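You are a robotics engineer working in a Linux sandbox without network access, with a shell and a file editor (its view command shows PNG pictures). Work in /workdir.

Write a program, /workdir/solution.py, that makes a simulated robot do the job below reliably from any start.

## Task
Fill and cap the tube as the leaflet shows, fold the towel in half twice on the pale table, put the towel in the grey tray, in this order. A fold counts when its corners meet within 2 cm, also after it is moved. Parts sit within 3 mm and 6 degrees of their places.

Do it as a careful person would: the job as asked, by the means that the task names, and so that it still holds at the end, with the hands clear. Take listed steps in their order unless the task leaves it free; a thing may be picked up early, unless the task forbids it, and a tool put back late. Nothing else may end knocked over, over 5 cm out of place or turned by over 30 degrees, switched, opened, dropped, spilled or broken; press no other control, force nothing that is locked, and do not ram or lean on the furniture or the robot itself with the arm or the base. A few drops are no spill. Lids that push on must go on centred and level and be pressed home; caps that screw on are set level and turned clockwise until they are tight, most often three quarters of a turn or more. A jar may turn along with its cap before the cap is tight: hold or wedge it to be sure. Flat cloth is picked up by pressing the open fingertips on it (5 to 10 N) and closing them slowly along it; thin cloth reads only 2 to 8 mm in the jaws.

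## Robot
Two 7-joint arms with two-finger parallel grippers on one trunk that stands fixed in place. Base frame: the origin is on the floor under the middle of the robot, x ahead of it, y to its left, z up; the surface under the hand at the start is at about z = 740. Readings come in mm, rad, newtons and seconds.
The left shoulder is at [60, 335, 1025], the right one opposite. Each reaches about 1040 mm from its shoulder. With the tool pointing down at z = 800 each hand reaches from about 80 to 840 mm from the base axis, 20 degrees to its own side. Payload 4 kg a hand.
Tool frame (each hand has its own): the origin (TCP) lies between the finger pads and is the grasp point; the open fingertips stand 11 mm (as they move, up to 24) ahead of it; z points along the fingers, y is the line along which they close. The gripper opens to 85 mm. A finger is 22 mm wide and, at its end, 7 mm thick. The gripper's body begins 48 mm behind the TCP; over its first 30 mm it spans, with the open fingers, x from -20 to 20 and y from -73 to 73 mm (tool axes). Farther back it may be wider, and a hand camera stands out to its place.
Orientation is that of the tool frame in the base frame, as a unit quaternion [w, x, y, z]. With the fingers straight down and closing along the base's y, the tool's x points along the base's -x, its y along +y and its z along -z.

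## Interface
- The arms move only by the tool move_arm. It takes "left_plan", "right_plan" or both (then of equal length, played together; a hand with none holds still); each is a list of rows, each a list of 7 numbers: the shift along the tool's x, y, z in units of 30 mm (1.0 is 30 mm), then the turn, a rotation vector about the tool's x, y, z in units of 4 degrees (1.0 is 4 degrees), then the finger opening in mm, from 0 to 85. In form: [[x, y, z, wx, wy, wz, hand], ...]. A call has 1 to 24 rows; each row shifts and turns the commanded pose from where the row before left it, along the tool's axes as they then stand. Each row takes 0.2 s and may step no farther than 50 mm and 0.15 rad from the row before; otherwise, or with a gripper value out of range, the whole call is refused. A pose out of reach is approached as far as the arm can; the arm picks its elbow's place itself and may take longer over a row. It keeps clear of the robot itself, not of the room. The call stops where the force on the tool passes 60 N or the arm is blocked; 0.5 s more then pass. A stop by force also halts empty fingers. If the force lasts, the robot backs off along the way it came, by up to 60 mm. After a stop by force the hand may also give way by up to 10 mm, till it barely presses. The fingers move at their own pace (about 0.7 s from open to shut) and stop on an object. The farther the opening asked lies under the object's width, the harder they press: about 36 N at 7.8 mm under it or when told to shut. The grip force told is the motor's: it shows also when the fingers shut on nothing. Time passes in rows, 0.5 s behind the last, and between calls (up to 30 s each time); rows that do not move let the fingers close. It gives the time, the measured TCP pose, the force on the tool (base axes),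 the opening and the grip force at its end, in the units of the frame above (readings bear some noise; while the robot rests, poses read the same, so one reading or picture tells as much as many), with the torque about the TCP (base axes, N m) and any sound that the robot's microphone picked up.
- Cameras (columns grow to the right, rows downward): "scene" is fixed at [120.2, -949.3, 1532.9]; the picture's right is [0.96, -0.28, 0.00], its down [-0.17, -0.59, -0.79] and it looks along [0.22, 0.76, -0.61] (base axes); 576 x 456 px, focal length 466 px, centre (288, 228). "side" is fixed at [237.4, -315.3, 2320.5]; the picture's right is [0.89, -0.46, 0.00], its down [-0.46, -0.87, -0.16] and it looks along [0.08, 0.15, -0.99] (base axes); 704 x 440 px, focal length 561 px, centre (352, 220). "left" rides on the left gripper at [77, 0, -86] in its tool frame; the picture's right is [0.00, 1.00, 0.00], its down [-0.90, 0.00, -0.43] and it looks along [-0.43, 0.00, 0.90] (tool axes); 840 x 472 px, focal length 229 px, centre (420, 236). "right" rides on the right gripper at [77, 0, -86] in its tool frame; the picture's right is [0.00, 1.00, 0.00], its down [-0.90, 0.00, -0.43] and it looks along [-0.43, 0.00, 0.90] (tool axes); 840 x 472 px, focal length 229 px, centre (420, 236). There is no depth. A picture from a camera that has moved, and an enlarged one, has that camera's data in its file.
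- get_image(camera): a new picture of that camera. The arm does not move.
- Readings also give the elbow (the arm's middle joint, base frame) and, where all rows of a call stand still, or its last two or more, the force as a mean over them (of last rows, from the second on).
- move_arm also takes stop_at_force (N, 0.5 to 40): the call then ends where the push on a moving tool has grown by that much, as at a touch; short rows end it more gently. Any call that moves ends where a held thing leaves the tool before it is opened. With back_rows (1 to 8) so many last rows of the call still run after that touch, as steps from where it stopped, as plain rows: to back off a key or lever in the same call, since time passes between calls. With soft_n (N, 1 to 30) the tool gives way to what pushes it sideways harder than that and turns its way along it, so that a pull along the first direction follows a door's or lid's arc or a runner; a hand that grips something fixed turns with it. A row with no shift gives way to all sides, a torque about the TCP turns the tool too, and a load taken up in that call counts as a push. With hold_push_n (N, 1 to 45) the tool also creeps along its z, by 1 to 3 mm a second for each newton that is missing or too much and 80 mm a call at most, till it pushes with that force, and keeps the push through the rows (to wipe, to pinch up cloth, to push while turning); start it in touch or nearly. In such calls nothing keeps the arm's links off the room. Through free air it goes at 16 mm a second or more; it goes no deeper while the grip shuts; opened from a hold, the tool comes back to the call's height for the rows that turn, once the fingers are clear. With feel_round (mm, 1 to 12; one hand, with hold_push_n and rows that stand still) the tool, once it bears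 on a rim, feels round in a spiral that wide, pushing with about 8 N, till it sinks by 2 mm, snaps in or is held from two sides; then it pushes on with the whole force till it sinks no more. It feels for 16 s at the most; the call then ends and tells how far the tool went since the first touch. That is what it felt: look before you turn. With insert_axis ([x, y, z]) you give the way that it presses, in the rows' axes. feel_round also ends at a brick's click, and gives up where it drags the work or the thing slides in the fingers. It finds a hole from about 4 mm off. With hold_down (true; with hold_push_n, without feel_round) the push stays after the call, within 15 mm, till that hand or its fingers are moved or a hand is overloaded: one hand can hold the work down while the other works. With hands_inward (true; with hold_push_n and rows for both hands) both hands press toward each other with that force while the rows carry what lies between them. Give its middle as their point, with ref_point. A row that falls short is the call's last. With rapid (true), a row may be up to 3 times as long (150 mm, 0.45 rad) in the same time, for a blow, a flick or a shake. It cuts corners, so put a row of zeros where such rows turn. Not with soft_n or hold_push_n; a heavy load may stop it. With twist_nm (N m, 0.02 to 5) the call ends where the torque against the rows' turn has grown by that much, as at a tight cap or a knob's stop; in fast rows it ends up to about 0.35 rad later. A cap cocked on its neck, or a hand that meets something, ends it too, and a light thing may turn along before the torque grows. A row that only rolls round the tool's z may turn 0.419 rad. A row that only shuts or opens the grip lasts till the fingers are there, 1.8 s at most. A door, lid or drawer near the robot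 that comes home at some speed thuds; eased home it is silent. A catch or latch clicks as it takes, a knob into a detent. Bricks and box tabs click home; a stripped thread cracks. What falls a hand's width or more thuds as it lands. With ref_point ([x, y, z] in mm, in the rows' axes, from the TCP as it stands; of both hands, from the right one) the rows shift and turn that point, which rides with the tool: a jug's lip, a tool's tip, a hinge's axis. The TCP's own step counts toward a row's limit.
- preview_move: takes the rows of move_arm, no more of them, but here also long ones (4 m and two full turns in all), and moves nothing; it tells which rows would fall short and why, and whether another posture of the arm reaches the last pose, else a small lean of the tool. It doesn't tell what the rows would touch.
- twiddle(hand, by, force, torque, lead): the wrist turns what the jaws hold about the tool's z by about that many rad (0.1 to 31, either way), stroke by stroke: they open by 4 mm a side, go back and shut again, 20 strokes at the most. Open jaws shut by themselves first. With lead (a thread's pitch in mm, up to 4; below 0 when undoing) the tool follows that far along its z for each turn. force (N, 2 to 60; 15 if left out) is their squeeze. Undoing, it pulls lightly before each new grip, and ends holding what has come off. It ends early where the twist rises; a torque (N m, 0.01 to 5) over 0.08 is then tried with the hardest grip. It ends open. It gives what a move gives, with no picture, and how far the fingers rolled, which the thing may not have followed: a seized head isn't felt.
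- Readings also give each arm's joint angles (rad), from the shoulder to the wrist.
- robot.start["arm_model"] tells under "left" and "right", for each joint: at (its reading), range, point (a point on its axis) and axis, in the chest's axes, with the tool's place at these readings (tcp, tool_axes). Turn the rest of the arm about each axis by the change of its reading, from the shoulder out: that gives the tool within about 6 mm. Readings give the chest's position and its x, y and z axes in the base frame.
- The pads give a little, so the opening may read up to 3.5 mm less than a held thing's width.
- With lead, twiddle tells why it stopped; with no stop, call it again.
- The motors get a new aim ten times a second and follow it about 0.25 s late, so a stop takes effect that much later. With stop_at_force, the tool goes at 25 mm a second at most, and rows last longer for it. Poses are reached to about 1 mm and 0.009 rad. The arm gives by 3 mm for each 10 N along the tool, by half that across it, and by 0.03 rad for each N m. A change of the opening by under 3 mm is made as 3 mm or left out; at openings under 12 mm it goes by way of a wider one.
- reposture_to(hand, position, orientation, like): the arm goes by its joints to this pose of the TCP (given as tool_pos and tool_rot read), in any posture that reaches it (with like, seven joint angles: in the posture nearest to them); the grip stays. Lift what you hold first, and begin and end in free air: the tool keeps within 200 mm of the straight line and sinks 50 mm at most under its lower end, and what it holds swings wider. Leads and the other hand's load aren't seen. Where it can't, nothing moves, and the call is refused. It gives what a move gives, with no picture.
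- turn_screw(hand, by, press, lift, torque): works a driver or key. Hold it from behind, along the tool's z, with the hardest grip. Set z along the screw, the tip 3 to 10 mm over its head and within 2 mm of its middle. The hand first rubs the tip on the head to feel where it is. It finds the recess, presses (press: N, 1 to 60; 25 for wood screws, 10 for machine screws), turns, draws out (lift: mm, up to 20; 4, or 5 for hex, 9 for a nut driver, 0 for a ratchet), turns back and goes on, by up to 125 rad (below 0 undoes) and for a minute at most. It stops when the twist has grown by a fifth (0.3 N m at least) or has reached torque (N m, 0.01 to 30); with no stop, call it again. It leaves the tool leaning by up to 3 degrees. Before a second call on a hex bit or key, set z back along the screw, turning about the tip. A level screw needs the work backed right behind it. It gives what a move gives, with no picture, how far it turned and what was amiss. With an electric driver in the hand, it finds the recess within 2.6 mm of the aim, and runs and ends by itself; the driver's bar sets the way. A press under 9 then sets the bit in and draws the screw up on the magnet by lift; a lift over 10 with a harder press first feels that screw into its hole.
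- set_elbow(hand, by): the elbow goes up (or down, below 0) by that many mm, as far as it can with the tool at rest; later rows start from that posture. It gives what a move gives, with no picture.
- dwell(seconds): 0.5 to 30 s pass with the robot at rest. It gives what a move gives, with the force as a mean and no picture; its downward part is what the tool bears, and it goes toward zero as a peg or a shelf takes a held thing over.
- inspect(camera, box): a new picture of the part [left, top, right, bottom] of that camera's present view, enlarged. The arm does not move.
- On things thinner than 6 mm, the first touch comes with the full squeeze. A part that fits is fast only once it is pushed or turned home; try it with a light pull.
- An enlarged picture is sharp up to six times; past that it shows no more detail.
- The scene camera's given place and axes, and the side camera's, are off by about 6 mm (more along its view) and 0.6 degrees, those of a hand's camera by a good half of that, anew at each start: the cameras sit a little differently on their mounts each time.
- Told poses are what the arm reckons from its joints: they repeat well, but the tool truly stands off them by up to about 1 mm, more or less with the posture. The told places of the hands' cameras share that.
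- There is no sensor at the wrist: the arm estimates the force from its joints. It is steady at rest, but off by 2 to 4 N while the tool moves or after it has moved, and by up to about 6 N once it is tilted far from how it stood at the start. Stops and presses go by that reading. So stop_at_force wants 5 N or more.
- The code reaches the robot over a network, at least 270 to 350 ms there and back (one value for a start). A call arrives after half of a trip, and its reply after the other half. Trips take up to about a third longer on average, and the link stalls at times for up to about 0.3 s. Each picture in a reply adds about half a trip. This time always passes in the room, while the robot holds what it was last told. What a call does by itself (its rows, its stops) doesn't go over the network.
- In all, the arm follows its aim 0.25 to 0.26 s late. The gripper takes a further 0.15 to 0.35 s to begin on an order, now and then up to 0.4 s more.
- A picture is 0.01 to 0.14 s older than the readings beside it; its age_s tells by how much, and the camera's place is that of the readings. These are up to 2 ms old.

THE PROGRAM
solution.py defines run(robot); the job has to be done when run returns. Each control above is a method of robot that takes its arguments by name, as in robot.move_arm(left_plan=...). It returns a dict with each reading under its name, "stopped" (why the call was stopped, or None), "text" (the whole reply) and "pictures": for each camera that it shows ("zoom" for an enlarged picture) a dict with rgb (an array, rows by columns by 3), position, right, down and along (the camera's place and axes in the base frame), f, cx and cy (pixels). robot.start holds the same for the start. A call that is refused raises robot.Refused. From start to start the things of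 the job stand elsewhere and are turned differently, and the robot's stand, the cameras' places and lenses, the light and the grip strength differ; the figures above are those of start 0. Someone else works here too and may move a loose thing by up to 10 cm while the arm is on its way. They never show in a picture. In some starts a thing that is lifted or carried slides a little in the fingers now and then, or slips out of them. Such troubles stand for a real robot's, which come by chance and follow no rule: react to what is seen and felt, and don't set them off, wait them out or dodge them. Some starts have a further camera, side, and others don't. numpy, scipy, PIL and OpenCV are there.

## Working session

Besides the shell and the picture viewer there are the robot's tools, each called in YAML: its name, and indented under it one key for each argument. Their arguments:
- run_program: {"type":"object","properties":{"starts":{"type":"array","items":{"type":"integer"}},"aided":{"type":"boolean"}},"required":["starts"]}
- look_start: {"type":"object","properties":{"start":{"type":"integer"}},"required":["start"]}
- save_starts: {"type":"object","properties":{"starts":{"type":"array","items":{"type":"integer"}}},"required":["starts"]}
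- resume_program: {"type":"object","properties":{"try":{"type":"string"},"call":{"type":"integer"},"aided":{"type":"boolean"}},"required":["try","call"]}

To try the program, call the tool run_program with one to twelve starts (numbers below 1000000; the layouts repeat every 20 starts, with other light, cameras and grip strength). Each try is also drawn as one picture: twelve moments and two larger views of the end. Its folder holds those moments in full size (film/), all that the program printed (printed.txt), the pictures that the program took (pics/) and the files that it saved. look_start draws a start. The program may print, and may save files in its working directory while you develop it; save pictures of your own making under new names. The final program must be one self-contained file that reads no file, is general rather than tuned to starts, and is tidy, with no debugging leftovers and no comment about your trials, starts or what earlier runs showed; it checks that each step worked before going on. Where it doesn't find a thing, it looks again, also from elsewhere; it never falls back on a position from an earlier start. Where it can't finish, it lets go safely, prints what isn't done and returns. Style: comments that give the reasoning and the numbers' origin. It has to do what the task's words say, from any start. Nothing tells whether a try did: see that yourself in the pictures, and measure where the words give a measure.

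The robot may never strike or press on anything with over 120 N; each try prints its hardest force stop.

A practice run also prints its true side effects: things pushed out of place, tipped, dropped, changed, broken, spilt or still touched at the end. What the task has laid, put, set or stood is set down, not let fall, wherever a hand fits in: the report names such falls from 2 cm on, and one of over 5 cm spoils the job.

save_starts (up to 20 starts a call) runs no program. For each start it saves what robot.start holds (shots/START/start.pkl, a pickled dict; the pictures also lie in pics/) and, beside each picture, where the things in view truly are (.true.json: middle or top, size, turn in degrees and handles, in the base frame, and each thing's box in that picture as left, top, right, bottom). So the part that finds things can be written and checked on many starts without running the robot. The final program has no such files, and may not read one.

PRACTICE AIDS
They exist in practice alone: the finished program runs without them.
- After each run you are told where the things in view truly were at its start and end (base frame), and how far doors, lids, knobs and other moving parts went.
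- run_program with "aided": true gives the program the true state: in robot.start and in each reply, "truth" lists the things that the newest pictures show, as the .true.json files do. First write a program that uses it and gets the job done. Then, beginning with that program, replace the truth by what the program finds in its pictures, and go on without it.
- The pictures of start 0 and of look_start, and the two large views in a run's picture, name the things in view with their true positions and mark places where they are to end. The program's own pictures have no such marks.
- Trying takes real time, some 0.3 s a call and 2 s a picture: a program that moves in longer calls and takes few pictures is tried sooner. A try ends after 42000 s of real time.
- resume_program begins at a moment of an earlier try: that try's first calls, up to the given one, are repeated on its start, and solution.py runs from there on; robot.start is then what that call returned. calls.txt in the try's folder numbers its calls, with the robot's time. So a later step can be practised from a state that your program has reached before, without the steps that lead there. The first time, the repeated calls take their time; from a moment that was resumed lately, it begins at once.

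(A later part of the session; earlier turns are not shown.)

```bash
cd /workdir; cat src/g_towel.py
```

```text
# ---------------------------------------------------------------- folding the towel

LONG, SHORT = 452.0, 276.0  # the towel's sides
LAYER = 5.0  # how much higher each layer of cloth lies
LEFT, AHEAD = np.array([0.0, 1.0]), np.array([1.0, 0.0])
INSET = 15.0  # from the side edge to the middle of a finger that pinches a corner
BITE = 35.0  # how much cloth a pinch draws up between the pads
ONE_LAYER = 5.1  # the most that a pinch of one layer reads
PARKED = (400, 260, 1070)  # the left hand waits over the board


class Amiss(Exception):
    """The towel does not lie or hang as the next step needs it."""


def tips_at(xy, height, yaw, lean=(0, 0)):
    """The pose that has the shut fingertips, where the cloth leaves them, so high over the table."""
    pose = Pose(at(xy, TABLE + height), yaw, lean)
    return pose.but(by=-finger_reach(4) * pose.axes[:, 2])


def eased(hand, xy, height, yaw):
    """The same, leaning ahead or back where the arm would be cramped or overstretched."""
    poses = [tips_at(xy, height, yaw, (lean, 0)) for lean in range(-24, 25, 6)]
    return min(poses, key=lambda pose: strain(hand, pose) + length(pose.lean) / 30)


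def nearest_yaw(yaw, near):
    return yaw + 180 * round((near - yaw) / 180)


class TowelJob:
    def __init__(self, arms, board, tube):
        self.arms, self.board, self.tube = arms, board, tube
        self.tray = self.leaflet = None
        # The far left corner of the room for folding. The hand is 146 mm wide, and the tube's cap 82.
        self.far, self.left = None, min(board.corners[:, 1].min() - 15, tube.foot[1] - 125, 130)
        self.limit = None  # how far out the towel may lie, for the leaflet's sake
        self.handled = False

    # -- looking

    def hover(self, hand, spot, z, yaw):
        """Takes a hand over a spot and looks."""
        here = self.arms.pose(hand)
        self.go({hand: [here.but(z=max(here.p[2], min(z, 960))), Pose(at(spot, z), yaw)]})
        self.arms.raise_elbow(hand)
        return self.arms.look(hand)

    def locate_tray(self, yaw):
        for spot in ([self.tray.centre] if self.tray else []) + [(430, -470), (430, -370), (430, -570)]:
            view = self.hover("right", spot, 1070, yaw)
            tray = find_tray(view)
            if tray and length(tray.centre - spot) > 60:
                view = self.hover("right", tray.centre, 1070, yaw)
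                tray = find_tray(view)
            if tray:
                self.tray = tray
                return view
        raise Failed("the tray was not found")

    def survey(self):
        """Finds the tray, and by it how the right camera sits, then the room for folding."""
        self.park_left(90)
        sightings = [(self.locate_tray(yaw), np.c_[self.tray.corners, [TRAY_RIM] * 4]) for yaw in (-20, -200, -110)]
        self.arms.mount["right"] = camera_mount(sightings)
        self.tray = find_tray(sightings[-1][0]) or self.tray
        note('mount', self.arms.mount["right"], self.tray.centre, self.tray.half, heading(self.tray.axes[0]))
        for spot in ((470, -160), (540, -130), (400, -200)):
            view = self.hover("right", spot, 1080, -90)
            self.leaflet = rising_line(view, view.blue, 530, 800, 0.04)
            if self.leaflet:
                break
        else:
            raise Failed("the leaflet behind the towel was not found")
        foot, normal = self.leaflet
        self.limit = min(585, *((foot @ normal - y * normal[1]) / normal[0] - 50 for y in (self.left, self.left - 280)))
        self.far = min(555, self.limit)  # the left hand has to reach the folded towel's right edge
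        note('lane', self.far, self.left, foot, normal)

    def overlook(self, z, next_yaw):
        """The towel's outline from above, with the left hand out of the way."""
        self.park_left(next_yaw)
        for spot in ((self.far - 110, self.left - 170), self.tray.centre, (380, self.left - 30)):
            outline = Outline(self.hover("right", spot, 1060, -90), z)
            if outline.area > 4000:  # a sixth of the folded towel
                middle = outline.points.mean(axis=0)
                if middle[1] < spot[1] - 150:  # there the fingers hide it
                    outline = Outline(self.hover("right", (spot[0], middle[1]), 1060, -90), z)
                return outline
        raise Failed("the towel was not found")

    def clearance(self, pose):
        """Between the hand, its fingers open, and the leaflet, tube, tray's rim and board."""
        points = pose.to_base(HAND_SHAPE)
        z = points[:, 2]
        foot, normal = self.leaflet
        return min(0.85 * ((foot - points[:, :2]) @ normal + 0.6 * (z - TABLE)).min(),  # it leans back by 31 degrees
                   np.maximum(np.linalg.norm(points[:, :2] - self.tube.foot[:2], axis=1) - Cap.RADIUS, z - 960).min() - 10,
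                   np.maximum(abs(self.tray.distance(points) + 4) - 8, z - TRAY_RIM).min(),
                   np.maximum(self.board.distance(points), z - BOARD - 4).min() + 10)

    # -- moving

    def go(self, ways, step=45.0):
        if not self.arms.move(ways, step):
            note('@SHORT', self.arms.now["stopped"])
            raise Amiss(self.arms.now["stopped"] or "a pose was out of reach")

    def both(self, way, step=45.0):
        """Takes the hands through a list of pairs of poses."""
        self.go(dict(zip(HANDS, map(list, zip(*way)))), step)

    def span(self):
        return length(np.subtract(*(self.arms.pose(hand).to_base([0, 0, finger_reach(4)]) for hand in HANDS)))

    def rest(self):
        """Lets what hangs from the hands stop swinging."""
        self.arms.now = self.arms.robot.dwell(seconds=1.5)

    def park_left(self, yaw):
        """The arms part first, then the left hand rises over the tube."""
        left, right = (self.arms.pose(hand) for hand in HANDS)
        if length(left.p - PARKED) > 20:
            out = left.but(p=(left.p[0], max(left.p[1], self.left - 30)), z=max(left.p[2], 880), lean=(0, 0))
            self.go({"left": [out, out.but(z=max(left.p[2], 1040)), Pose(PARKED, yaw)],
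                     "right": right.but(p=(right.p[0], min(right.p[1], self.left - 220)), z=max(right.p[2], 880))})
            self.arms.raise_elbow("left")

    def reach_over(self, grips, opening):
        """One hand after the other comes to stand over its grip."""
        for hand in sorted(grips, reverse=True):
            self.arms.opening[hand] = opening
            here, over = self.arms.pose(hand), grips[hand].but(z=860)
            way = [here.but(z=max(here.p[2], 860))]
            if here.p[1] > self.left + 30:  # it passes over the tube, then under the other arm
                way.append(over.but(p=(over.p[0], max(over.p[1], self.left - 20)), z=max(here.p[2] - 30, 860)))
            self.go({hand: [*way, over]})

    def pinch(self, grips, opening, layers=1, push=6, least=1.2):
        """Presses the open fingertips on the cloth, closes them slowly along it and lifts a
        little. True if each hand then holds more than `least` mm of cloth."""
        touch = finger_reach(opening) - finger_reach(4) + 3 * layers + 1
        self.arms.opening.update({hand: opening for hand in grips})
        self.go({hand: grip.but(by=(0, 0, touch + 25)) for hand, grip in grips.items()}, 30)
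        self.arms.move({hand: grip.but(by=(0, 0, touch)) for hand, grip in grips.items()}, 13, stop_at_force=15)
        steps = [*np.arange(opening, 11, -12), 0]
        for _ in range(3):  # the call may end before the fingers are shut
            self.arms.fingers(list(grips), steps, hold_push_n=push)
            widest = max(grips, key=self.arms.width)
            if self.arms.width(widest) < 13 or self.arms.now[widest + "_gripper_force"] > 15:
                break
            steps = [step for step in steps if step < self.arms.width(widest) - 3]
        for hand in grips:  # cloth gives way under a first squeeze, which may then stay at 10 N
            for _ in range(3):
                if self.arms.now[hand + "_gripper_force"] > 22 or self.arms.width(hand) < 1.2:
                    break
                self.arms.fingers([hand], [self.arms.width(hand) + 4, 0])
        note('@pinched', *grips)
        self.arms.move({hand: self.arms.pose(hand).but(by=(0, 0, 35)) for hand in grips}, 20)
        if layers > 1: note('@lifted', *grips)
        return all(self.arms.width(hand) > least for hand in grips)

    def let_go(self, hands, opening=40):
        self.arms.fingers(hands, [opening])
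        self.go({hand: self.arms.pose(hand).but(by=(0, 0, 80)) for hand in hands}, 25)

    def put_back(self, hands):
        """Lowers what these hands still hold to the table, lets go and rises."""
        holding = [hand for hand in hands if self.arms.opening[hand] == 0 and self.arms.width(hand) > 1.2]
        if holding:
            self.arms.move({hand: self.arms.pose(hand).but(z=TABLE + 50) for hand in holding}, 25, stop_at_force=15)
        self.arms.fingers(hands, [60])
        self.arms.move({hand: self.arms.pose(hand).but(z=max(self.arms.pose(hand).p[2], 880)) for hand in hands})

    # -- taking hold

    def tip_grip(self, hand, tip, near_yaw):
        """The fingers come down on either side of a tip and gather it between them."""
        low, high = (5, 290) if hand == "left" else (-290, -5)
        grips = [(tips_at(tip.p + depth * tip.inward, 0, yaw), abs(askew) / 10 + depth / 10 + abs(yaw - near_yaw) / 90)
                 for depth in (25, 35, 45) for askew in (0, -15, 15, -30, 30)
                 for yaw in heading(tip.inward) + askew + 180 * np.arange(-2, 3) if low <= yaw <= high]
        able = [(pose, cost + strain(hand, pose) + max(0, 25 - self.clearance(pose)) / 5) for pose, cost in grips
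                if self.clearance(pose) > 6 and strain(hand, pose) < 3]
        return min(able, key=lambda pair: pair[1], default=[None])[0]

    def take_tip(self, hand, tips, near_yaw):
        """Takes the first of these tips that the hand can get at and hold. True if it did."""
        for tip in [tip for tip in tips if self.tip_grip(hand, tip, near_yaw)][:3]:
            grip = self.tip_grip(hand, tip, near_yaw)
            for push in (6, 10, 10):
                self.reach_over({hand: grip}, 70)
                expected, tip = tip, Outline(self.arms.look(hand), CLOTH + 4, tip.p).tip_near(tip.p, 40)
                grip = tip and self.tip_grip(hand, tip, grip.yaw)
                note('tip', tip)
                if not grip:
                    break
                if length(tip.p - expected.p) < 20 and self.pinch({hand: grip}, 70, push=push):
                    return True
        return False

    @staticmethod
    def hem_grip(hand, tip, edge, near_yaw):
        """Next to a corner, one finger stands 10 mm outside the given edge, the other on the
        cloth. Far from its shoulder the hand leans along the edge."""
        along = tip.edges[edge]
        point = tip.p + INSET * along + (BITE - 22.5) * left_of(along) * (-1 if edge else 1)
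        grips = [tips_at(point, 0, nearest_yaw(heading(along), near_yaw), lean * along) for lean in (0, 6, 12, 18)]
        return min(grips, key=lambda grip: strain(hand, grip) + length(grip.lean) / 12)

    def take_corners(self, corners):
        """corners gives each hand a tip, the edge to pinch it by and about the wrist's yaw. True
        if the hands then hold corners: a fold may look like one, but reads thicker in the jaws."""
        for _ in range(3):
            self.reach_over({hand: self.hem_grip(hand, *corner) for hand, corner in corners.items()}, 45)
            for hand, (tip, edge, yaw) in corners.items():
                seen = Outline(self.arms.look(hand), CLOTH, tip.p).tip_near(tip.p, 30)
                note('@corner', hand, seen)
                if seen is None or abs(seen.angle - 90) > 30:
                    return False
                corners[hand] = seen, edge, yaw
            grips = {hand: self.hem_grip(hand, *corner) for hand, corner in corners.items()}
            if min(map(self.clearance, grips.values())) < 3:
                return False
            held = self.pinch(grips, 45)
            thick = max(map(self.arms.width, grips)) > ONE_LAYER
            if held and not thick:
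                return True
            self.put_back(list(grips))
            if thick:
                break
        return False

    # -- spreading

    def lay_tail(self, yaw):
        """Hangs the towel from the right hand and lays its lower half out as a tail to the left.
        Returns the outline."""
        x, y = self.far - 150, self.left - 50
        self.park_left(150)
        here = self.arms.pose("right")
        self.go({"right": [here.but(z=max(here.p[2], 950)), Pose([x, y - 60, 1290], yaw, (20, 15)), Pose([x, y, 1310], yaw, (20, 20))]}, 35)
        self.rest()
        self.go({"right": [Pose([x, y - 90, 1260], yaw, (15, 12)), Pose([x, y - 380, 1020], yaw)]}, 35)
        return Outline(self.hover("left", (x, y - 70), 1030, 150))

    def take_side_corner(self, outline):
        """A corner beside the tail with one edge leading to the right hand is the end of the long
        hem. The left hand takes it. Returns which way along x the cloth lay from it, or None."""
        right = self.arms.pose("right")
        ends = [(length(right.p[:2] - tip.p), angle_between(tip.edges[edge], right.p[:2] - tip.p), tip, edge)
                for tip in outline.tips for edge in (0, 1) if tip.clean and tip.p[1] > right.p[1] + 70]
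        note('@tail', right.yaw, *[f for e in ends if e[1] < 60 for f in (e[2], 'd%d a%d e%d' % (e[0], e[1], e[3]))])
        for distance, askew, tip, edge in sorted(ends, key=lambda end: abs(end[0] - 220) + 2 * abs(end[2].angle - 90) + end[1] / 9):
            if DEV and not GATE(tip): continue
            grip = self.hem_grip("left", tip, edge, 90)
            if 130 < distance < 280 and askew < 45 and strain("left", grip) < 2 and self.clearance(grip) > 6:
                self.go({"right": right.but(by=(0, -60, -45))}, 25)  # makes room without a pull on the hem
                return (-1 if edge else 1) if self.take_corners({"left": (tip, edge, 90)}) else None
        return None

    def stretch_hem(self, side):
        """Lifts the long hem between the hands and draws it out. Returns their distance, or None
        if that is not the hem's."""
        left, right = (self.arms.pose(hand) for hand in HANDS)
        x, y = self.far - 150, self.left - 40
        # First the rest of the towel is lifted off the hem, and its wing turned toward the left.
        yaw = np.clip(right.yaw - 90 * side, -290, -10)
        self.both([(left.but(by=(-15, 25, 70)), eased("right", (x + 50 * side, left.p[1] - 210), 360, (right.yaw + yaw) / 2)),
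                   (eased("left", (x, y), 340, 90), eased("right", (x, y - 330), 340, yaw))], 35)
        note('@lifted', *HANDS)
        self.arms.move({"right": eased("right", (x, y - 450), 340, yaw)}, 10, stop_at_force=6)
        span = self.span()
        note('@taut', span, self.arms.now['right_force'])
        return span - 15 if span < 435 else None

    def lay_sheet(self, side, span):
        """Lays the towel out by its long hem so that it trails on the side where it lay when the
        left hand took it; the other way that corner would roll over. The short hem hangs straight
        under the left hand. True if it has landed flat, and then the hands have let go."""
        free, yaw = SHORT - BITE + 5, self.arms.pose("right").yaw
        landing = np.array([self.limit - SHORT / 2 - 5 + side * SHORT / 2, self.left - 40])

        def poses(along, height):  # the right hand is over the tray
            spot = landing - side * along * AHEAD
            return eased("left", spot, height, 90), eased("right", spot - span * LEFT, max(height, 65), yaw)

        for _ in range(2 if span else 0):
            self.both([poses(80, 340), poses(-25, free + 25)], 30)
            self.rest()
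            note('@hanging')
            self.both([poses(0, free), poses(60, free - 18), poses(free - 75, 110)], 25)
            corner = Outline(self.arms.look("left"), CLOTH, landing).tip_near(landing + INSET * LEFT, 60)
            note('@sheet', side, landing, corner)
            if corner and corner.clean:
                self.both([poses(free - 15, 45), poses(free + 10, 24)], 20)
                self.let_go(HANDS, 50)
                return True
        span = 330
        self.both([poses(free - 100, 130)], 30)
        self.put_back(["left"])
        return False

    @staticmethod
    def short_hem(outline):
        """What take_corners needs for the short hem at the towel's left end, or None. A pleat in it
        does no harm, as the hands will draw it out."""
        ends = [tip for tip in outline.tips if abs(tip.angle - 90) < 30 and tip.inward[1] < 0]
        for far in ends:
            for near in ends:
                along = unit(near.p - far.p)
                if SHORT - 70 < far.p[0] - near.p[0] < SHORT + 15 and min(along @ far.edges[0], -along @ near.edges[1]) > 0.75:
                    return {"left": (near, 1, 180), "right": (far, 0, -180)}
        return None

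    def spread(self):
        """From any heap to both hands on the corners of a short hem."""
        start = None
        for attempt in range(ATTEMPTS):
            try:
                outline = self.overlook(CLOTH + 7, 150)
                start = outline.points.mean(axis=0) if start is None else start
                # A corner juts out farthest from a heap. Of a towel that was laid out, it lies flat.
                tips = sorted(outline.tips, key=lambda tip: -length(tip.p - start) - 100 * (tip.clean and self.handled))
                note('@heap', *tips[:3])
                start, self.handled = None, True
                if not self.take_tip("right", tips, -70):
                    continue
                # How the wrist is turned decides whether the corner falls beside, on or under the tail.
                for yaw in YAWS:
                    side = self.take_side_corner(self.lay_tail(yaw))
                    if side and self.lay_sheet(side, self.stretch_hem(side)):
                        outline = self.overlook(CLOTH, 180)
                        note('@laid', *outline.tips)
                        hem = self.short_hem(outline)
                        if hem and self.take_corners(hem):
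                            return
                        break
                else:  # what the hand holds may be no corner; the end that lies farthest off is next
                    start = np.array([self.far - 60, self.left - 300])
                    self.park_left(150)
                    self.go({"right": [tips_at(start - 60 * AHEAD, 180, yaw), tips_at(start, 45, yaw)]}, 30)
            except Amiss as trouble:
                note('@amiss', trouble)
            self.put_back(HANDS)
        raise Failed("the towel could not be spread")

    # -- folding

    def lower_hem(self, middle, across):
        """The middle and direction of a hem that lies about there, or None unless it lies flat."""
        tips = []
        for hand, side in zip(HANDS, (1, -1)):
            spot = middle + side * SHORT / 2 * across
            tips.append(Outline(self.arms.look(hand), CLOTH, spot).tip_near(spot, 70))
        note('@landed', *tips)
        if not all(tip and tip.clean for tip in tips) or abs(length(tips[0].p - tips[1].p) - SHORT) > 12:
            return None
        return (tips[0].p + tips[1].p) / 2, unit(tips[0].p - tips[1].p)

    def first_fold(self):
        """Lifts the held hem till the towel hangs free, lays half of it out from the lower hem
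        on, away from the robot, and brings the held hem back onto that."""
        half, free, span = LONG / 2, LONG - BITE + 5, max(self.span(), 240)  # free is what hangs from the fingertips
        aim = np.array([self.far - half - 5, self.left - 150]), LEFT

        def poses(hem, back, height, lean=0, shift=0):
            middle, across = hem
            return [tips_at(middle - back * left_of(across) + (side * span / 2 + shift) * across, height,
                            heading(across) % 360 + turned, lean * AHEAD) for side, turned in ((1, 0), (-1, -360))]

        # The hands swing round to stand side by side while the towel comes off the table.
        left, right = (self.arms.pose(hand).p[:2] for hand in HANDS)
        start, way = (left + right) / 2, heading(left - right) % 360
        self.both([poses((start + share * (aim[0] + 80 * AHEAD - start), toward(way + share * (90 - way))), 0, 120 + 260 * share)
                   for share in np.linspace(0, 1, 6)], 30)
        for _ in range(3):
            self.both([poses(aim, 80, 380), poses(aim, -30, free + 16, -6)], 25)
            self.rest()
            note('@hanging')
            # A hem that comes straight down tucks itself under. So it glides in, and is dragged a little.
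            self.both([poses(aim, 0, free, -6), poses(aim, 60, free - 18, -6), poses(aim, half + 30, half - 28)], 22)
            hem = self.lower_hem(*aim)
            if hem:
                break
        else:
            raise Amiss("the lower hem did not land flat")
        # Cloth hangs straight down, so it is laid without a pull on a slope of 45 degrees. On any
        # higher way the fold would roll along, and the surplus would end up as a pleat.
        self.both([poses(hem, half - 8, half - 31, shift=2), poses(hem, 93, 73, shift=7)], 15)
        hem = self.lower_hem(*hem) or hem
        # Let go 26 mm up, the loop in the pinch falls flat and the hem lies 31 mm from the fingers.
        # In the second fold the inner layers will stand out by about 20 mm in all; a shift of
        # 8 mm now shares that between them.
        self.both([poses(hem, 58, 35, shift=9), poses(hem, 36, 18, shift=9)], 15)
        note('@down')
        self.let_go(HANDS, 75)
        note('@FOLD1')
        if DEV: [self.arms.look(hand) for hand in HANDS]

    def folded(self, outline, size):
        """The corners of an outline that is a rectangle of this size; otherwise the fold has failed."""
        rough = outline.corners
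        corners = [outline.corner_at(rough[i], unit(rough[i - 1] - rough[i]), unit(rough[i - 3] - rough[i])) for i in range(4)]
        if any(corner is None for corner in corners):
            raise Amiss("the folded towel has no straight edges")
        sides = np.linalg.norm(corners - np.roll(corners, -1, 0), axis=1)
        note('corners', *corners, 'sides', sides, 'box', 2 * Box(outline.points).half, 'fill', 100 * outline.area / np.prod(2 * Box(outline.points).half), 'creases', outline.creases(10), outline.creases(16))
        if abs(sides - [*size, *size]).max() > 22 or outline.creases(16) > 700:
            raise Amiss("the towel does not lie folded edge on edge")
        return np.array(corners)

    def edge_seen(self, edge, inward):
        """The near and far end of an edge, each from the hand that is over it."""
        ahead = unit(edge[1] - edge[0])
        seen = [Outline(self.arms.look(hand), CLOTH + 3, spot).corner_at(spot, side * ahead, inward * left_of(ahead))
                for hand, spot, side in zip(HANDS, edge, (1, -1))]
        note('@edge', *seen)
        if any(corner is None for corner in seen):
            raise Amiss("the towel's edge is not where it was")
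        return np.array(seen)

    def second_fold(self):
        """Takes both ends of the right edge over to the left one."""
        corners = self.folded(self.overlook(CLOTH + 2, 30), (222, 284))
        held, lying = corners[[2, 3]], corners[[1, 0]]  # near, far
        opening, bite, inset = 58, 48, INSET + 3
        free, half = SHORT - bite + 3, SHORT / 2 - 13  # the bend takes up 26 mm

        def poses(edge, back, height, lean=0):
            ahead, span = unit(edge[1] - edge[0]), length(held[1] - held[0]) - 2 * inset - 3
            return [tips_at(edge[0] + along * ahead - back * left_of(ahead), height, heading(ahead) + turned, lean * left_of(ahead))
                    for along, turned in ((inset, 0), (inset + span, -180))]

        # The lean puts one finger on the table and the other on two layers.
        self.reach_over(dict(zip(HANDS, poses(held, opening / 2 - bite, 0, 6))), opening)
        held = self.edge_seen(held, 1)
        if not self.pinch(dict(zip(HANDS, poses(held, opening / 2 - bite, 0, 6))), opening, 2, 8, least=3.6):
            raise Amiss("both layers of the edge could not be taken")
        self.both([poses(held, -48, 45), poses(held, half - free + 5, free - half + 3)], 15)
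        # The lower layer's edge springs ahead when it is let go, and is to lie a little short.
        for way in (((half + 5, free - half), (98, 70)), ((70, 42), (50, 32))):
            lying = self.edge_seen(lying, -1)
            self.both([poses(lying, *point) for point in way], 15)
        note('@down')
        self.let_go(HANDS, 70)
        note('@FOLD2')

    def put_in_tray(self):
        """Takes all four layers by the end with the corners, which keeps those together, and lays
        the packet along the tray toward the robot."""
        corners = self.folded(self.overlook(CLOTH + 3 * LAYER, 180), (218, 132))
        end, other = corners[[1, 2]].mean(axis=0), corners[[0, 3]].mean(axis=0)
        inward, size = unit(other - end), length(other - end)
        opening, bite, aside = 80, 60, 15
        grip = tips_at(end + (bite - opening / 2) * inward + aside * left_of(inward), 0, heading(inward) - 90, 5 * inward)
        self.reach_over({"right": grip}, opening)
        if not self.pinch({"right": grip}, opening, 4, 10, least=9):
            raise Amiss("all layers of the folded towel could not be taken")
        free = size - bite + 10

        def pose(along, height):  # along the tray from where the lower end is to lie
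            ahead = self.tray.axes[0]
            return tips_at(self.tray.centre + (size / 2 - 5 - along) * ahead + aside * left_of(ahead), height + 4, heading(ahead) - 90)

        self.go({"right": [tips_at(end + 110 * inward, 100, grip.yaw), tips_at(end + 150 * inward, free + 60, grip.yaw),
                           pose(size / 2, free + 90)]}, 22)
        note('@hanging')
        self.tray = find_tray(self.arms.look("right")) or self.tray
        note('tray', self.tray.centre, self.tray.half, heading(self.tray.axes[0]))
        self.go({"right": [pose(20, free + 60), pose(-35, free + 32)]}, 25)
        self.rest()
        note('@over')
        self.go({"right": [pose(-30, free), pose(25, free - 20), pose(free - 35, 55), pose(free - 5, 22)]}, 15)
        note('@down')
        self.arms.fingers(["right"], [25, 35, 45, 55])  # slowly, or the top layer would flip back
        self.let_go(["right"], 75)
        note('@TRAY')
        view = self.hover("right", self.tray.centre, 1000, -90)
        self.tray = find_tray(view) or self.tray
        corners = self.folded(Outline(view, CLOTH + 4 + 3 * LAYER), (218, 132))
        note('inside', self.tray.distance(corners))
        if DEV: [self.arms.enlarge("right", self.hover("right", corners[1] + d, z, yaw), [at(corners[1], 755)], 50) for d, z, yaw in (([0, -77], 860, -90), ([-15, 15], 830, -45))]
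        if self.tray.distance(corners).max() > -8:
            raise Amiss("the towel does not lie inside the tray")

    def run(self):
        self.survey()
        for _ in range(ROUNDS):
            self.spread()
            try:
                self.first_fold()
                self.second_fold()
                self.put_in_tray()
                return
            except Amiss as trouble:
                note('@AMISS', trouble)
                self.put_back(HANDS)
        raise Failed("the towel could not be folded and laid in the tray")
```

```bash
cd /workdir; cat src/a_geom.py src/b_view.py src/d_arms.py src/f_cloth.py
```

```text
"""Fills and caps the shuttle tube, folds the towel twice and lays it in the tray.

Lengths are in mm and angles in degrees, in the base frame unless said otherwise.
"""
from contextlib import suppress
from functools import cached_property

import cv2
import numpy as np
from scipy import ndimage
from scipy.optimize import least_squares
from scipy.spatial.transform import Rotation

HANDS = ("left", "right")
UP = np.array([0.0, 0.0, 1.0])
DOWN = np.diag([-1.0, 1.0, -1.0])  # tool axes with the fingers down, closing along y
TABLE = 740.0


class Failed(Exception):
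    """A step that could not be done, even when tried again."""


class Dropped(Exception):
    """What a hand carried has left it."""


# ---------------------------------------------------------------- geometry

def length(v):
    return float(np.linalg.norm(v))


def unit(v):
    return np.asarray(v, float) / max(length(v), 1e-9)


def heading(v):
    return float(np.degrees(np.arctan2(v[1], v[0])))


def toward(angle):
    return np.array([np.cos(np.radians(angle)), np.sin(np.radians(angle))])


def at(xy, z):
    return np.array([xy[0], xy[1], z], float)


def turn(vector):
    """The matrix of a rotation vector given in degrees."""
    return Rotation.from_rotvec(np.radians(vector)).as_matrix()


def angle_between(a, b):
    return float(np.degrees(np.arccos(np.clip(unit(a) @ unit(b), -1, 1))))


def swing(a, b):
    """The least rotation that takes direction a to direction b."""
    return turn(unit(np.cross(a, b)) * angle_between(a, b))


class Pose:
    """A tool pose. yaw turns the down-pointing hand about the vertical and is not wrapped,
    as the wrist has end stops. lean is level, and tells where the fingers point and how far."""

    def __init__(self, p, yaw, lean=(0, 0)):
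        self.p, self.yaw, self.lean = np.array(p, float), float(yaw), np.array(lean, float)

    @classmethod
    def of(cls, p, axes, near_yaw):
        lean = unit(axes[:2, 2]) * angle_between(axes[:, 2], -UP)
        yaw = heading(-(swing(axes[:, 2], -UP) @ axes)[:, 0])
        return cls(p, yaw + 360 * round((near_yaw - yaw) / 360), lean)

    @cached_property
    def axes(self):
        return turn([self.lean[1], -self.lean[0], 0]) @ turn([0, 0, self.yaw]) @ DOWN

    def but(self, p=None, z=None, by=(0, 0, 0), yaw=None, lean=None):
        q = self.p.copy()
        if p is not None:
            q[:len(p)] = p
        if z is not None:
            q[2] = z
        q[:len(by)] += by
        return Pose(q, self.yaw if yaw is None else yaw, self.lean if lean is None else lean)

    def mix(self, other, t):
        return Pose(self.p + t * (other.p - self.p), self.yaw + t * (other.yaw - self.yaw),
                    self.lean + t * (other.lean - self.lean))

    def to_base(self, points):
        return self.p + np.asarray(points) @ self.axes.T

    def to_tool(self, points):
        return (np.asarray(points) - self.p) @ self.axes


def finger_reach(opening):
    """How far the fingertips stand ahead of the TCP. They swing on 57 mm links, from the
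    stated 11 mm when open to 24 mm when shut."""
    return 24 - 57 * (0.9956 - np.sqrt(1 - (opening / 114 - 0.094) ** 2))


# ---------------------------------------------------------------- pictures

class View:
    """A picture with its camera. mount corrects the camera's told place (three shifts and
    three turns in its own axes)."""

    def __init__(self, picture, mount=np.zeros(6)):
        self.picture = picture
        self.rgb = np.asarray(picture["rgb"])
        self.f, self.centre = picture["f"], np.array([picture["cx"], picture["cy"]], float)
        self.remount(mount)

    def remount(self, mount):
        told = np.array([self.picture[k] for k in ("right", "down", "along")], float).T
        self.eye = np.array(self.picture["position"], float) + told @ mount[:3]
        self.axes = told @ turn(mount[3:])

    # Ratios of colours hardly change with shade or exposure. The added 8 grey levels keep
    # the grain of dark pixels out of them.
    @cached_property
    def logs(self):
        return np.log(cv2.GaussianBlur(self.rgb.astype(np.float32), (0, 0), 0.8) + 8)

    @cached_property
    def blue(self):
        """High on the cap, and higher on corks and clear plastic than on any wood."""
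        return self.logs[..., 2] - self.logs[..., 0]

    @cached_property
    def yellow(self):
        """High on the shuttles' skirts alone."""
        red, green, blue = np.moveaxis(self.logs, -1, 0)
        return green - blue - abs(green - red)

    @cached_property
    def is_yellow(self):
        return self.yellow > np.median(self.yellow) + 0.25

    @cached_property
    def clear(self):
        """Blue, but for the skirts and their mirror images in the tube's wall."""
        skirts = cv2.dilate(np.uint8(self.yellow > np.median(self.yellow) + 0.15), np.ones((5, 5)))
        return np.where(skirts, np.float32(np.nan), self.blue)

    @cached_property
    def green(self):
        """High on the band under each cork."""
        return self.logs[..., 1] - np.maximum(self.logs[..., 0], self.logs[..., 2])

    @cached_property
    def teal(self):
        """About 1 on the towel, and under 0.2 on wood, tray, wall and cap."""
        red, green, blue = np.moveaxis(self.logs, -1, 0)
        return np.minimum(green, blue) - red - 3 * np.maximum(0, blue - green - 0.1)

    def pixels(self, points):
        local = (np.asarray(points, float) - self.eye) @ self.axes
        return self.centre + self.f * local[..., :2] / np.maximum(local[..., 2:], 1e-3)

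    def on_level(self, pixels, z):
        """Where the rays through these pixels meet the height z."""
        flat = (np.asarray(pixels, float) - self.centre) / self.f
        rays = flat @ self.axes[:, :2].T + self.axes[:, 2]
        return self.eye + rays * (z - self.eye[2]) / rays[..., 2:]

    @staticmethod
    def read(image, pixels, outside=np.nan):
        grid = np.clip(pixels - 0.5, -9, 9999).astype(np.float32)
        return cv2.remap(image, grid[..., 0], grid[..., 1], cv2.INTER_LINEAR,
                         borderValue=(outside,) * 3)

    def plan(self, image, z, low, high, outside=np.nan):
        """The image as a map of the level z, 1 mm a cell; [i, j] lies at low + (i, j)."""
        x, y = np.meshgrid(np.arange(low[0], high[0]), np.arange(low[1], high[1]), indexing="ij")
        return self.read(image, self.pixels(np.stack([x, y, np.full(x.shape, z)], -1)), outside)


class Ring:
    """A circle that shows in one channel of a picture as a step down from its inside to its
    outside. Only the part within `arc` degrees of the direction `side` is used."""

    def __init__(self, view, channel, centre, axis, radius, side=UP, arc=180):
        self.view, self.channel = view, channel
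        axis = unit(axis)
        side = side if arc < 180 else np.array([1, 0.3, 0])
        first = unit(side - (side @ axis) * axis)
        angles = np.radians(np.linspace(-arc, arc, 72))[:, None]
        self.outward = np.cos(angles) * first + np.sin(angles) * np.cross(axis, first)
        self.points = centre + radius * self.outward

    def find_edges(self, reach):
        """Finds the steepest step up to `reach` mm off each point of the ring."""
        middle = self.view.pixels(self.points)
        along = np.gradient(middle, axis=0)
        normal = along[:, ::-1] * [1, -1] / (np.linalg.norm(along, axis=1, keepdims=True) + 1e-9)
        normal *= np.sign(((self.view.pixels(self.points + self.outward) - middle) * normal).sum())
        scale = self.view.f / ((self.points - self.view.eye) @ self.view.axes[:, 2])  # px per mm
        gap = max(0.8, 1 / scale.mean())
        offsets = np.linspace(-reach, reach, 41)
        inside, outside = (
            self.view.read(getattr(self.view, self.channel), middle[:, None]
                           + (offsets + shift)[None, :, None] * (scale[:, None] * normal)[:, None])
            for shift in (-gap, gap))
        steps = ndimage.uniform_filter1d(np.nan_to_num(inside - outside), 3, axis=0)
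        best = steps.argmax(axis=1)
        strength = np.where((best > 0) & (best < 40), steps.max(axis=1), 0)
        self.usable = strength > max(0.2 * np.median(strength), 0.01)
        self.found = middle + (offsets[best] * scale)[:, None] * normal
        self.normal = normal / scale[:, None]

    def misfit(self, ring):
        """How far (mm) the edges found for this ring lie from another one."""
        return ((ring.view.pixels(ring.points) - self.found) * self.normal).sum(axis=1)[self.usable]


def ring_votes(plan, radius, faint):
    """At each cell of a map, the share of a ring around it on which the map falls outward.
    Slopes above `faint` (per mm) all count alike, so a whole weak ring beats a crisp arc."""
    gx, gy = np.nan_to_num(np.gradient(cv2.GaussianBlur(plan, (0, 0), 1.5)))
    size = np.maximum(np.hypot(gx, gy), faint)
    x, y = np.mgrid[-50:51, -50:51]
    r = np.maximum(np.hypot(x, y), 1)
    band = abs(r - radius) < 1.5
    return -sum(cv2.filter2D(g / size, -1, (band * d / r / band.sum()).astype(np.float32))
                for g, d in ((gx, x), (gy, y)))


def line_votes(plan, radius, faint):
    """The same for a thin bright ring: the share of it that stands above the map 3 mm to
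    either side. The edge of a solid thing earns nothing."""
    def shifted(image, by):
        return cv2.warpAffine(image, np.float32([[1, 0, -by[1]], [0, 1, -by[0]]]), image.shape[::-1])

    plan = cv2.GaussianBlur(np.nan_to_num(plan, nan=9), (0, 0), 0.8)
    total = 0
    for angle in np.arange(0, 180, 7.5):
        out, along = toward(angle), toward(angle + 90)
        line = (plan + shifted(plan, 2 * along) + shifted(plan, -2 * along)) / 3
        crest = np.clip((line - np.maximum(shifted(line, 3 * out), shifted(line, -3 * out)) - 0.002) / faint, 0, 1)
        crest = np.maximum(shifted(crest, out), shifted(crest, -out))  # a millimetre of leeway
        total = total + shifted(crest, radius * out) + shifted(crest, -radius * out)
    return total / 48


def fit_rings(rings_of, guess, spread, reaches=(6, 3, 2)):
    """Fits the figures of a model, rings_of(figures), to the edges in its pictures. Each figure
    is held to its guess by its spread. Returns them and the share of the rings that was seen."""
    guess = np.array(guess, float)
    figures = guess.copy()
    for reach in reaches:
        seen = rings_of(figures)
        for ring in seen:
            ring.find_edges(reach)

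        def misfit(trial):
            off = np.concatenate([a.misfit(b) for a, b in zip(seen, rings_of(trial))])
            # The logarithm lets stray edges go; neighbouring points err alike, hence the third.
            soft = np.sign(off) * np.sqrt(np.log1p((off / (0.25 * reach)) ** 2))
            return np.concatenate([soft / 3, (trial - guess) / spread])

        figures = least_squares(misfit, figures, x_scale=spread, max_nfev=15).x
    shares = [np.sum(abs(a.misfit(b)) < 0.8) / len(a.points) for a, b in zip(seen, rings_of(figures))]
    return figures, np.array(shares)


# ---------------------------------------------------------------- arms

SHOULDER = {"left": np.array([60.0, 335, 1025]), "right": np.array([60.0, -335, 1025])}
WRIST, UPPER_ARM, FOREARM = 309.0, 421.0, 314.0  # from the arm model


# The hand in its own axes, as boxes: half-open fingers, linkage, body and wrist, the camera and
# the block opposite to it.
HAND_BOXES = np.array([[(-11, -36, -20), (11, 36, 20)], [(-20, -73, -85), (20, 73, -20)], [(-42, -42, -200), (42, 42, -85)],
                       [(-45, -45, -340), (45, 45, -200)], [(60, -22, -125), (112, 22, -82)], [(-56, -18, -115), (-28, 18, -82)]])
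HAND_SHAPE = np.vstack([np.stack(np.meshgrid(*np.linspace(*box, 5).T), -1).reshape(-1, 3) for box in HAND_BOXES])


def gap_between(a, b):
    """Between the hands at two poses."""
    def from_boxes(points):
        outside = np.maximum(HAND_BOXES[:, :1] - points, points - HAND_BOXES[:, 1:])
        return np.linalg.norm(np.maximum(outside, 0), axis=-1).min()

    return min(from_boxes(a.to_tool(b.to_base(HAND_SHAPE))), from_boxes(b.to_tool(a.to_base(HAND_SHAPE))))


def strain(hand, pose):
    """0 for a pose that the arm takes with ease. It grows as the elbow nears its fold stop (at
    241 mm from shoulder to wrist) or its full stretch, as the wrist nears its stop (at 120
    degrees), and as the upper arm nears the vertical, where the shoulder's joints wind up."""
    wrist = pose.p - WRIST * pose.axes[:, 2] - SHOULDER[hand]
    span = length(wrist)
    lift = np.arccos(np.clip((UPPER_ARM ** 2 + span ** 2 - FOREARM ** 2) / (2 * UPPER_ARM * span), -1, 1))
    upper_arm = np.arcsin(wrist[2] / span) + lift
    elbow = UPPER_ARM * at(np.cos(upper_arm) * unit(wrist[:2]), np.sin(upper_arm))
    bend = angle_between(wrist - elbow, pose.axes[:, 2])
    return (max(0, 275 - span) + max(0, span - 690) + max(0, np.degrees(upper_arm) - 85) + 3 * max(0, bend - 108)) / 10


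class Arms:
    """The robot, moved by poses instead of rows."""

    def __init__(self, robot):
        self.robot, self.now = robot, robot.start
        self.yaw = {hand: 0.0 for hand in HANDS}
        self.opening = {hand: 85.0 for hand in HANDS}
        self.mount = {hand: np.zeros(6) for hand in HANDS}

    def pose(self, hand):
        w, x, y, z = self.now[hand + "_tool_rot"]
        pose = Pose.of(self.now[hand + "_tool_pos"], Rotation.from_quat([x, y, z, w]).as_matrix(), self.yaw[hand])
        self.yaw[hand] = pose.yaw
        return pose

    def width(self, hand):
        return self.now[hand + "_grip_width"]

    def look(self, camera):
        return View(self.robot.get_image(camera=camera)["pictures"][camera], self.mount.get(camera, np.zeros(6)))

    def enlarge(self, hand, view, points, margin):
        """A closer look at the part of a hand's present view that holds these points."""
        around = np.array(points)[:, None] + margin * np.vstack([view.axes.T[:2], -view.axes.T[:2]])
        pixels = view.pixels(around.reshape(-1, 3))
        size = np.array(view.rgb.shape[1::-1])
        box = [*np.clip(pixels.min(axis=0), 0, size - 40), *np.clip(pixels.max(axis=0), 40, size)]
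        return View(self.robot.inspect(camera=hand, box=[int(v) for v in box])["pictures"]["zoom"], self.mount[hand])

    def play(self, rows, **options):
        """Runs rows for one or both hands; True if none was stopped."""
        count = len(next(iter(rows.values())))
        for first in range(0, count, 24):
            plans = {hand + "_plan": plan[first:first + 24] for hand, plan in rows.items()}
            self.now = self.robot.move_arm(**plans, **options)
            for hand in rows:
                self.pose(hand)
            if self.now["stopped"] or "out of reach" in self.now["text"]:
                return False
        return True

    def move(self, ways, step=45.0, **options):
        """Takes each hand in ways through its pose or list of poses, in step with the other,
        at `step` mm a row at most. True if they got there. Nothing moves if they would meet."""
        ways = {hand: way if isinstance(way, list) else [way] for hand, way in ways.items()}
        last = {hand: self.pose(hand) for hand in HANDS}
        least_gap = min(12, gap_between(*last.values()) - 2)
        rows = {hand: [] for hand in ways}
        for leg in range(max(map(len, ways.values()))):
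            legs = {hand: (last[hand], way[min(leg, len(way) - 1)]) for hand, way in ways.items()}
            # A row may turn by 8.6 degrees.
            count = int(max(max(length(b.p - a.p) / step, np.hypot(b.yaw - a.yaw, length(b.lean - a.lean)) / 7.5)
                            for a, b in legs.values())) + 1
            for i in range(1, count + 1):
                for hand, (start, end) in legs.items():
                    a, b = last[hand], start.mix(end, i / count)
                    twist = Rotation.from_matrix(a.axes.T @ b.axes).as_rotvec(degrees=True)
                    rows[hand].append([float(v) for v in (*a.to_tool(b.p) / 30, *twist / 4, self.opening[hand])])
                    last[hand] = b
                if gap_between(*last.values()) < least_gap:
                    note('GAP', last['left'].p, last['left'].yaw, last['right'].p, last['right'].yaw)
                    return False
        done = self.play(rows, **options)
        if done:
            self.yaw.update({hand: last[hand].yaw for hand in ways})
        return done

    def go(self, hand, way, step=45.0):
        """A move through free air, which has to succeed."""
        if not self.move({hand: way}, step):
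            if "left the tool" in (self.now["stopped"] or ""):
                raise Dropped()
            raise Failed(f"the {hand} hand was stopped on its way")

    def raise_elbow(self, hand):
        """Moves leave the elbow swung out a little more each time, in the end as far as the
        wall. Right above the line from shoulder to wrist it is out of everything's way."""
        pose, joints = self.pose(hand), np.array(self.now[hand + "_joint angles"])
        if abs(joints[0]) > 1.8:  # the shoulder has flipped over, which leaves its first joint no room
            joints[:3] -= np.pi * np.sign(joints[0]), 2 * joints[1], np.pi * np.sign(joints[2])
            with suppress(self.robot.Refused):
                self.now = self.robot.reposture_to(hand=hand, position=list(self.now[hand + "_tool_pos"]),
                                                   orientation=list(self.now[hand + "_tool_rot"]), like=joints.tolist())
            note('UNFLIP', hand, self.now[hand + "_joint angles"])
        sideways = unit(np.cross(pose.p - WRIST * pose.axes[:, 2] - SHOULDER[hand], UP))
        if abs((self.now[hand + "_elbow"] - SHOULDER[hand]) @ sideways) > 70:
            self.now = self.robot.set_elbow(hand=hand, by=200)

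    def settle(self, hand, pose):
        """Goes to a pose, then takes out the millimetre or two that a long move leaves."""
        for _ in range(3):
            self.go(hand, pose, 30)
            if length(self.pose(hand).p - pose.p) < 0.6:
                break

    def fingers(self, hands, openings, **options):
        for hand in hands:
            self.opening[hand] = openings[-1]
        return self.play({hand: [[0.0] * 6 + [float(o)] for o in openings] for hand in hands}, **options)


# ---------------------------------------------------------------- the towel in pictures

WORK_LOW, WORK_HIGH = np.array([100, -760]), np.array([800, 330])  # where the towel is looked for
CLOTH = TABLE + 3  # the middle of one layer


def left_of(v):
    return np.array([-v[1], v[0]])


class Outline:
    """The towel's outline on the level z, anticlockwise, a point to each millimetre. Where the
    towel shows in pieces, it is the largest one, or the largest near a given spot."""

    def __init__(self, view, z=CLOTH, spot=None):
        # Seen at a glancing angle the cloth greys. Against wood (-0.4) it still shows then.
        plan = self.plan = view.plan(view.teal, z, WORK_LOW, WORK_HIGH, 0)
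        by_wood = (ndimage.maximum_filter(plan, 21) > 0.4) & (ndimage.minimum_filter(plan, 21) < -0.2)
        teal = plan > np.where(by_wood, 0.15, 0.3)
        teal = cv2.morphologyEx(np.uint8(teal), cv2.MORPH_CLOSE, np.ones((5, 5)))
        contours = cv2.findContours(teal, cv2.RETR_EXTERNAL, cv2.CHAIN_APPROX_NONE)[0]
        if spot is not None:
            contours = [c for c in contours if cv2.pointPolygonTest(c, (spot - WORK_LOW)[::-1], True) > -50]
        points = max(contours, key=cv2.contourArea, default=np.zeros((3, 1, 2)))[:, 0, ::-1] + WORK_LOW
        self.area = cv2.contourArea(np.float32(points), True)
        if self.area < 0:
            points, self.area = points[::-1], -self.area
        points = ndimage.gaussian_filter1d(np.float64(points), 1.5, axis=0, mode="wrap")
        points = np.vstack([points, points[:1]])
        run = np.r_[0, np.cumsum(np.linalg.norm(np.diff(points, axis=0), axis=1))]
        self.points = np.column_stack([np.interp(np.arange(run[-1] + 0.01), run, c) for c in points.T])

    def angles(self, reach):
        """The inner angle at each point, between the points `reach` mm before and behind it."""
        a, b = (np.roll(self.points, shift, 0) - self.points for shift in (-reach, reach))
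        return np.degrees(np.arctan2(a[:, 0] * b[:, 1] - a[:, 1] * b[:, 0], (a * b).sum(1))) % 360

    @cached_property
    def tips(self):
        if len(self.points) < 100:  # a speck, or nothing at all
            return []
        sharp = (self.angles(15) + self.angles(40)) / 2
        found = np.flatnonzero((sharp == ndimage.minimum_filter1d(sharp, 41, mode="wrap")) & (sharp < 135))
        return [Tip(np.roll(self.points, -i, 0)) for i in found]

    @cached_property
    def corners(self):
        """Of a towel that lies square: far left, near left, near right and far right."""
        axes = Box(self.points).axes
        axes = axes if abs(axes[0, 0]) > abs(axes[0, 1]) else np.array([axes[1] * np.sign(axes[1, 0]), axes[0] * np.sign(axes[0, 1])])
        return np.array([self.points[np.argmax(self.points @ (np.array(way) @ axes))] for way in ((1, 1), (-1, 1), (-1, -1), (1, -1))])

    def creases(self, depth):
        """How many mm2 of grey lines, which are hems or steep folds, lie deeper inside than this."""
        inside = cv2.fillPoly(np.zeros(self.plan.shape, np.uint8), [np.int32(self.points - WORK_LOW)[:, ::-1]], 1)
        lines = ndimage.black_tophat(ndimage.gaussian_filter(self.plan, 1), 15) > 0.12
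        return int(np.sum(lines & (ndimage.distance_transform_edt(inside) > depth)))

    def corner_at(self, spot, *ways):
        """Where the two edges meet that leave from about this spot in these ways, or None. The
        outline's own point would not do for layers that lie a little askew."""
        for _ in range(2):
            for way in ways:
                along, aside = ((self.points - spot) @ np.transpose([way, left_of(way)])).T
                edge = aside[(18 < along) & (along < 65) & (abs(aside) < 40)]
                if len(edge) < 25:
                    return None
                spot = spot + np.median(edge) * left_of(way)
        return spot

    def tip_near(self, spot, within=np.inf):
        near = [tip for tip in self.tips if length(tip.p - spot[:2]) < within]
        return min(near, key=lambda tip: length(tip.p - spot[:2]), default=None)


class Tip:
    """A point of the outline that juts out. edges are the ways in which the outline leaves it,
    the second one anticlockwise of the first, and runs tell how far it follows each of them."""

    def __init__(self, points):
        self.sides = points[:len(points) // 2], points[:len(points) // 2:-1]
        self.p, self.edges, self.runs, feet = points[0], [], [], []
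        self.end = points[0]  # where the outline itself turns
        for side in self.sides:
            near = side[8:60] if len(side) > 20 else side
            edge = np.linalg.svd(near - near.mean(axis=0))[2][0]
            self.edges.append(edge * np.sign(edge @ (near[-1] - self.p)))
            feet.append(near.mean(axis=0))
            astray = abs((side - feet[-1]) @ left_of(edge)) > 3 + 0.06 * np.arange(len(side))
            self.runs.append(int(np.argmax(np.r_[astray[8:], True])) + 8)
        self.angle = (heading(self.edges[1]) - heading(self.edges[0])) % 360
        self.inward = toward(heading(self.edges[0]) + self.angle / 2)
        # A corner that lies single and flat is square, and blur only rounds it a little.
        self.clean = 72 < self.angle < 112 and min(self.runs) > 55
        if self.clean:
            crossing = feet[0] + self.edges[0] * np.linalg.solve(np.transpose(self.edges), feet[1] - feet[0])[0]
            self.clean = length(crossing - self.p) < 9
            self.p = crossing if self.clean else self.p


TRAY_HALF, TRAY_RIM = np.array([160.0, 105.0]), TABLE + 30


def find_tray(view):
    """The dark grey rectangle of the tray's rim, or None. The robot's stand is grey too and
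    may adjoin it in the picture, so a rectangle of the right size is placed first."""
    red, green, blue = np.moveaxis(view.plan(view.logs, TRAY_RIM, WORK_LOW, WORK_HIGH), -1, 0)
    teal = view.plan(view.teal, TRAY_RIM, WORK_LOW, WORK_HIGH) > 0.3
    wood = np.nanpercentile((blue - red)[160:600, 80:800], 25)  # over the table alone
    grey = np.float32((blue - red > wood + 0.25) & (blue - red < wood + 1.0) & (green > 3.2) & ~teal)
    cells = np.mgrid[-180:181:4, -180:181:4].transpose(1, 2, 0)
    best = 0, None, None
    for angle in range(-45, 46, 3):
        out = (abs(cells @ np.transpose([toward(angle), toward(angle + 90)])) - TRAY_HALF).max(axis=-1)
        inside, around = (-30 < out) & (out < 0), (0 < out) & (out < 16)
        score = cv2.filter2D(grey[::4, ::4], -1, np.float32(inside / inside.sum() - around / around.sum()),
                             borderType=cv2.BORDER_CONSTANT)
        best = max(best, (score.max(), 4 * np.array(np.unravel_index(score.argmax(), score.shape)), angle), key=lambda b: b[0])
    if best[0] < 0.6:
        return None
    cells = np.argwhere(ndimage.binary_opening(grey, iterations=2))
    out = (abs((cells - best[1]) @ np.transpose([toward(best[2]), toward(best[2] + 90)])) - TRAY_HALF).max(axis=-1)
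    return Box(cells[out < 9] + WORK_LOW)


def rising_line(view, channel, near, far, faint):
    """The straight line across the towel's place, between two values of x, beyond which a channel
    is higher than before it. Returns a point on it and its normal, or None if there is none."""
    low, high = np.array([near - 120, -260]), np.array([far + 120, 40])
    towel = ndimage.binary_dilation(view.plan(view.teal, TABLE, low, high) > 0.2, iterations=6)
    plan = np.where(towel, np.nan, view.plan(channel, TABLE, low, high))
    x, y = np.mgrid[near - 30:far + 30, low[1]:high[1]:3]
    best = 0.55, None
    for slope in np.arange(-0.5, 0.51, 0.02):
        rows = plan[np.int32(x + slope * (y + 110)) - low[0], y - low[1]]
        before, beyond = (np.mean([np.roll(rows, side * d, 0) for d in (2, 4, 6, 9)], axis=0) for side in (1, -1))
        step = (beyond - before)[30:-30] / faint
        # The cap lets a whole faint line beat a bold stretch; the rest finds the line's middle.
        score = np.nansum(np.clip(step, -1, 1) + np.clip(step, 0, 4) / 20, axis=1) / np.maximum(np.isfinite(step).sum(axis=1), 50)
        if score.max() > best[0]:
            best = score.max(), (np.array([near + score.argmax(), -110.0]), unit([1, -slope]))
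    return best[1]
```

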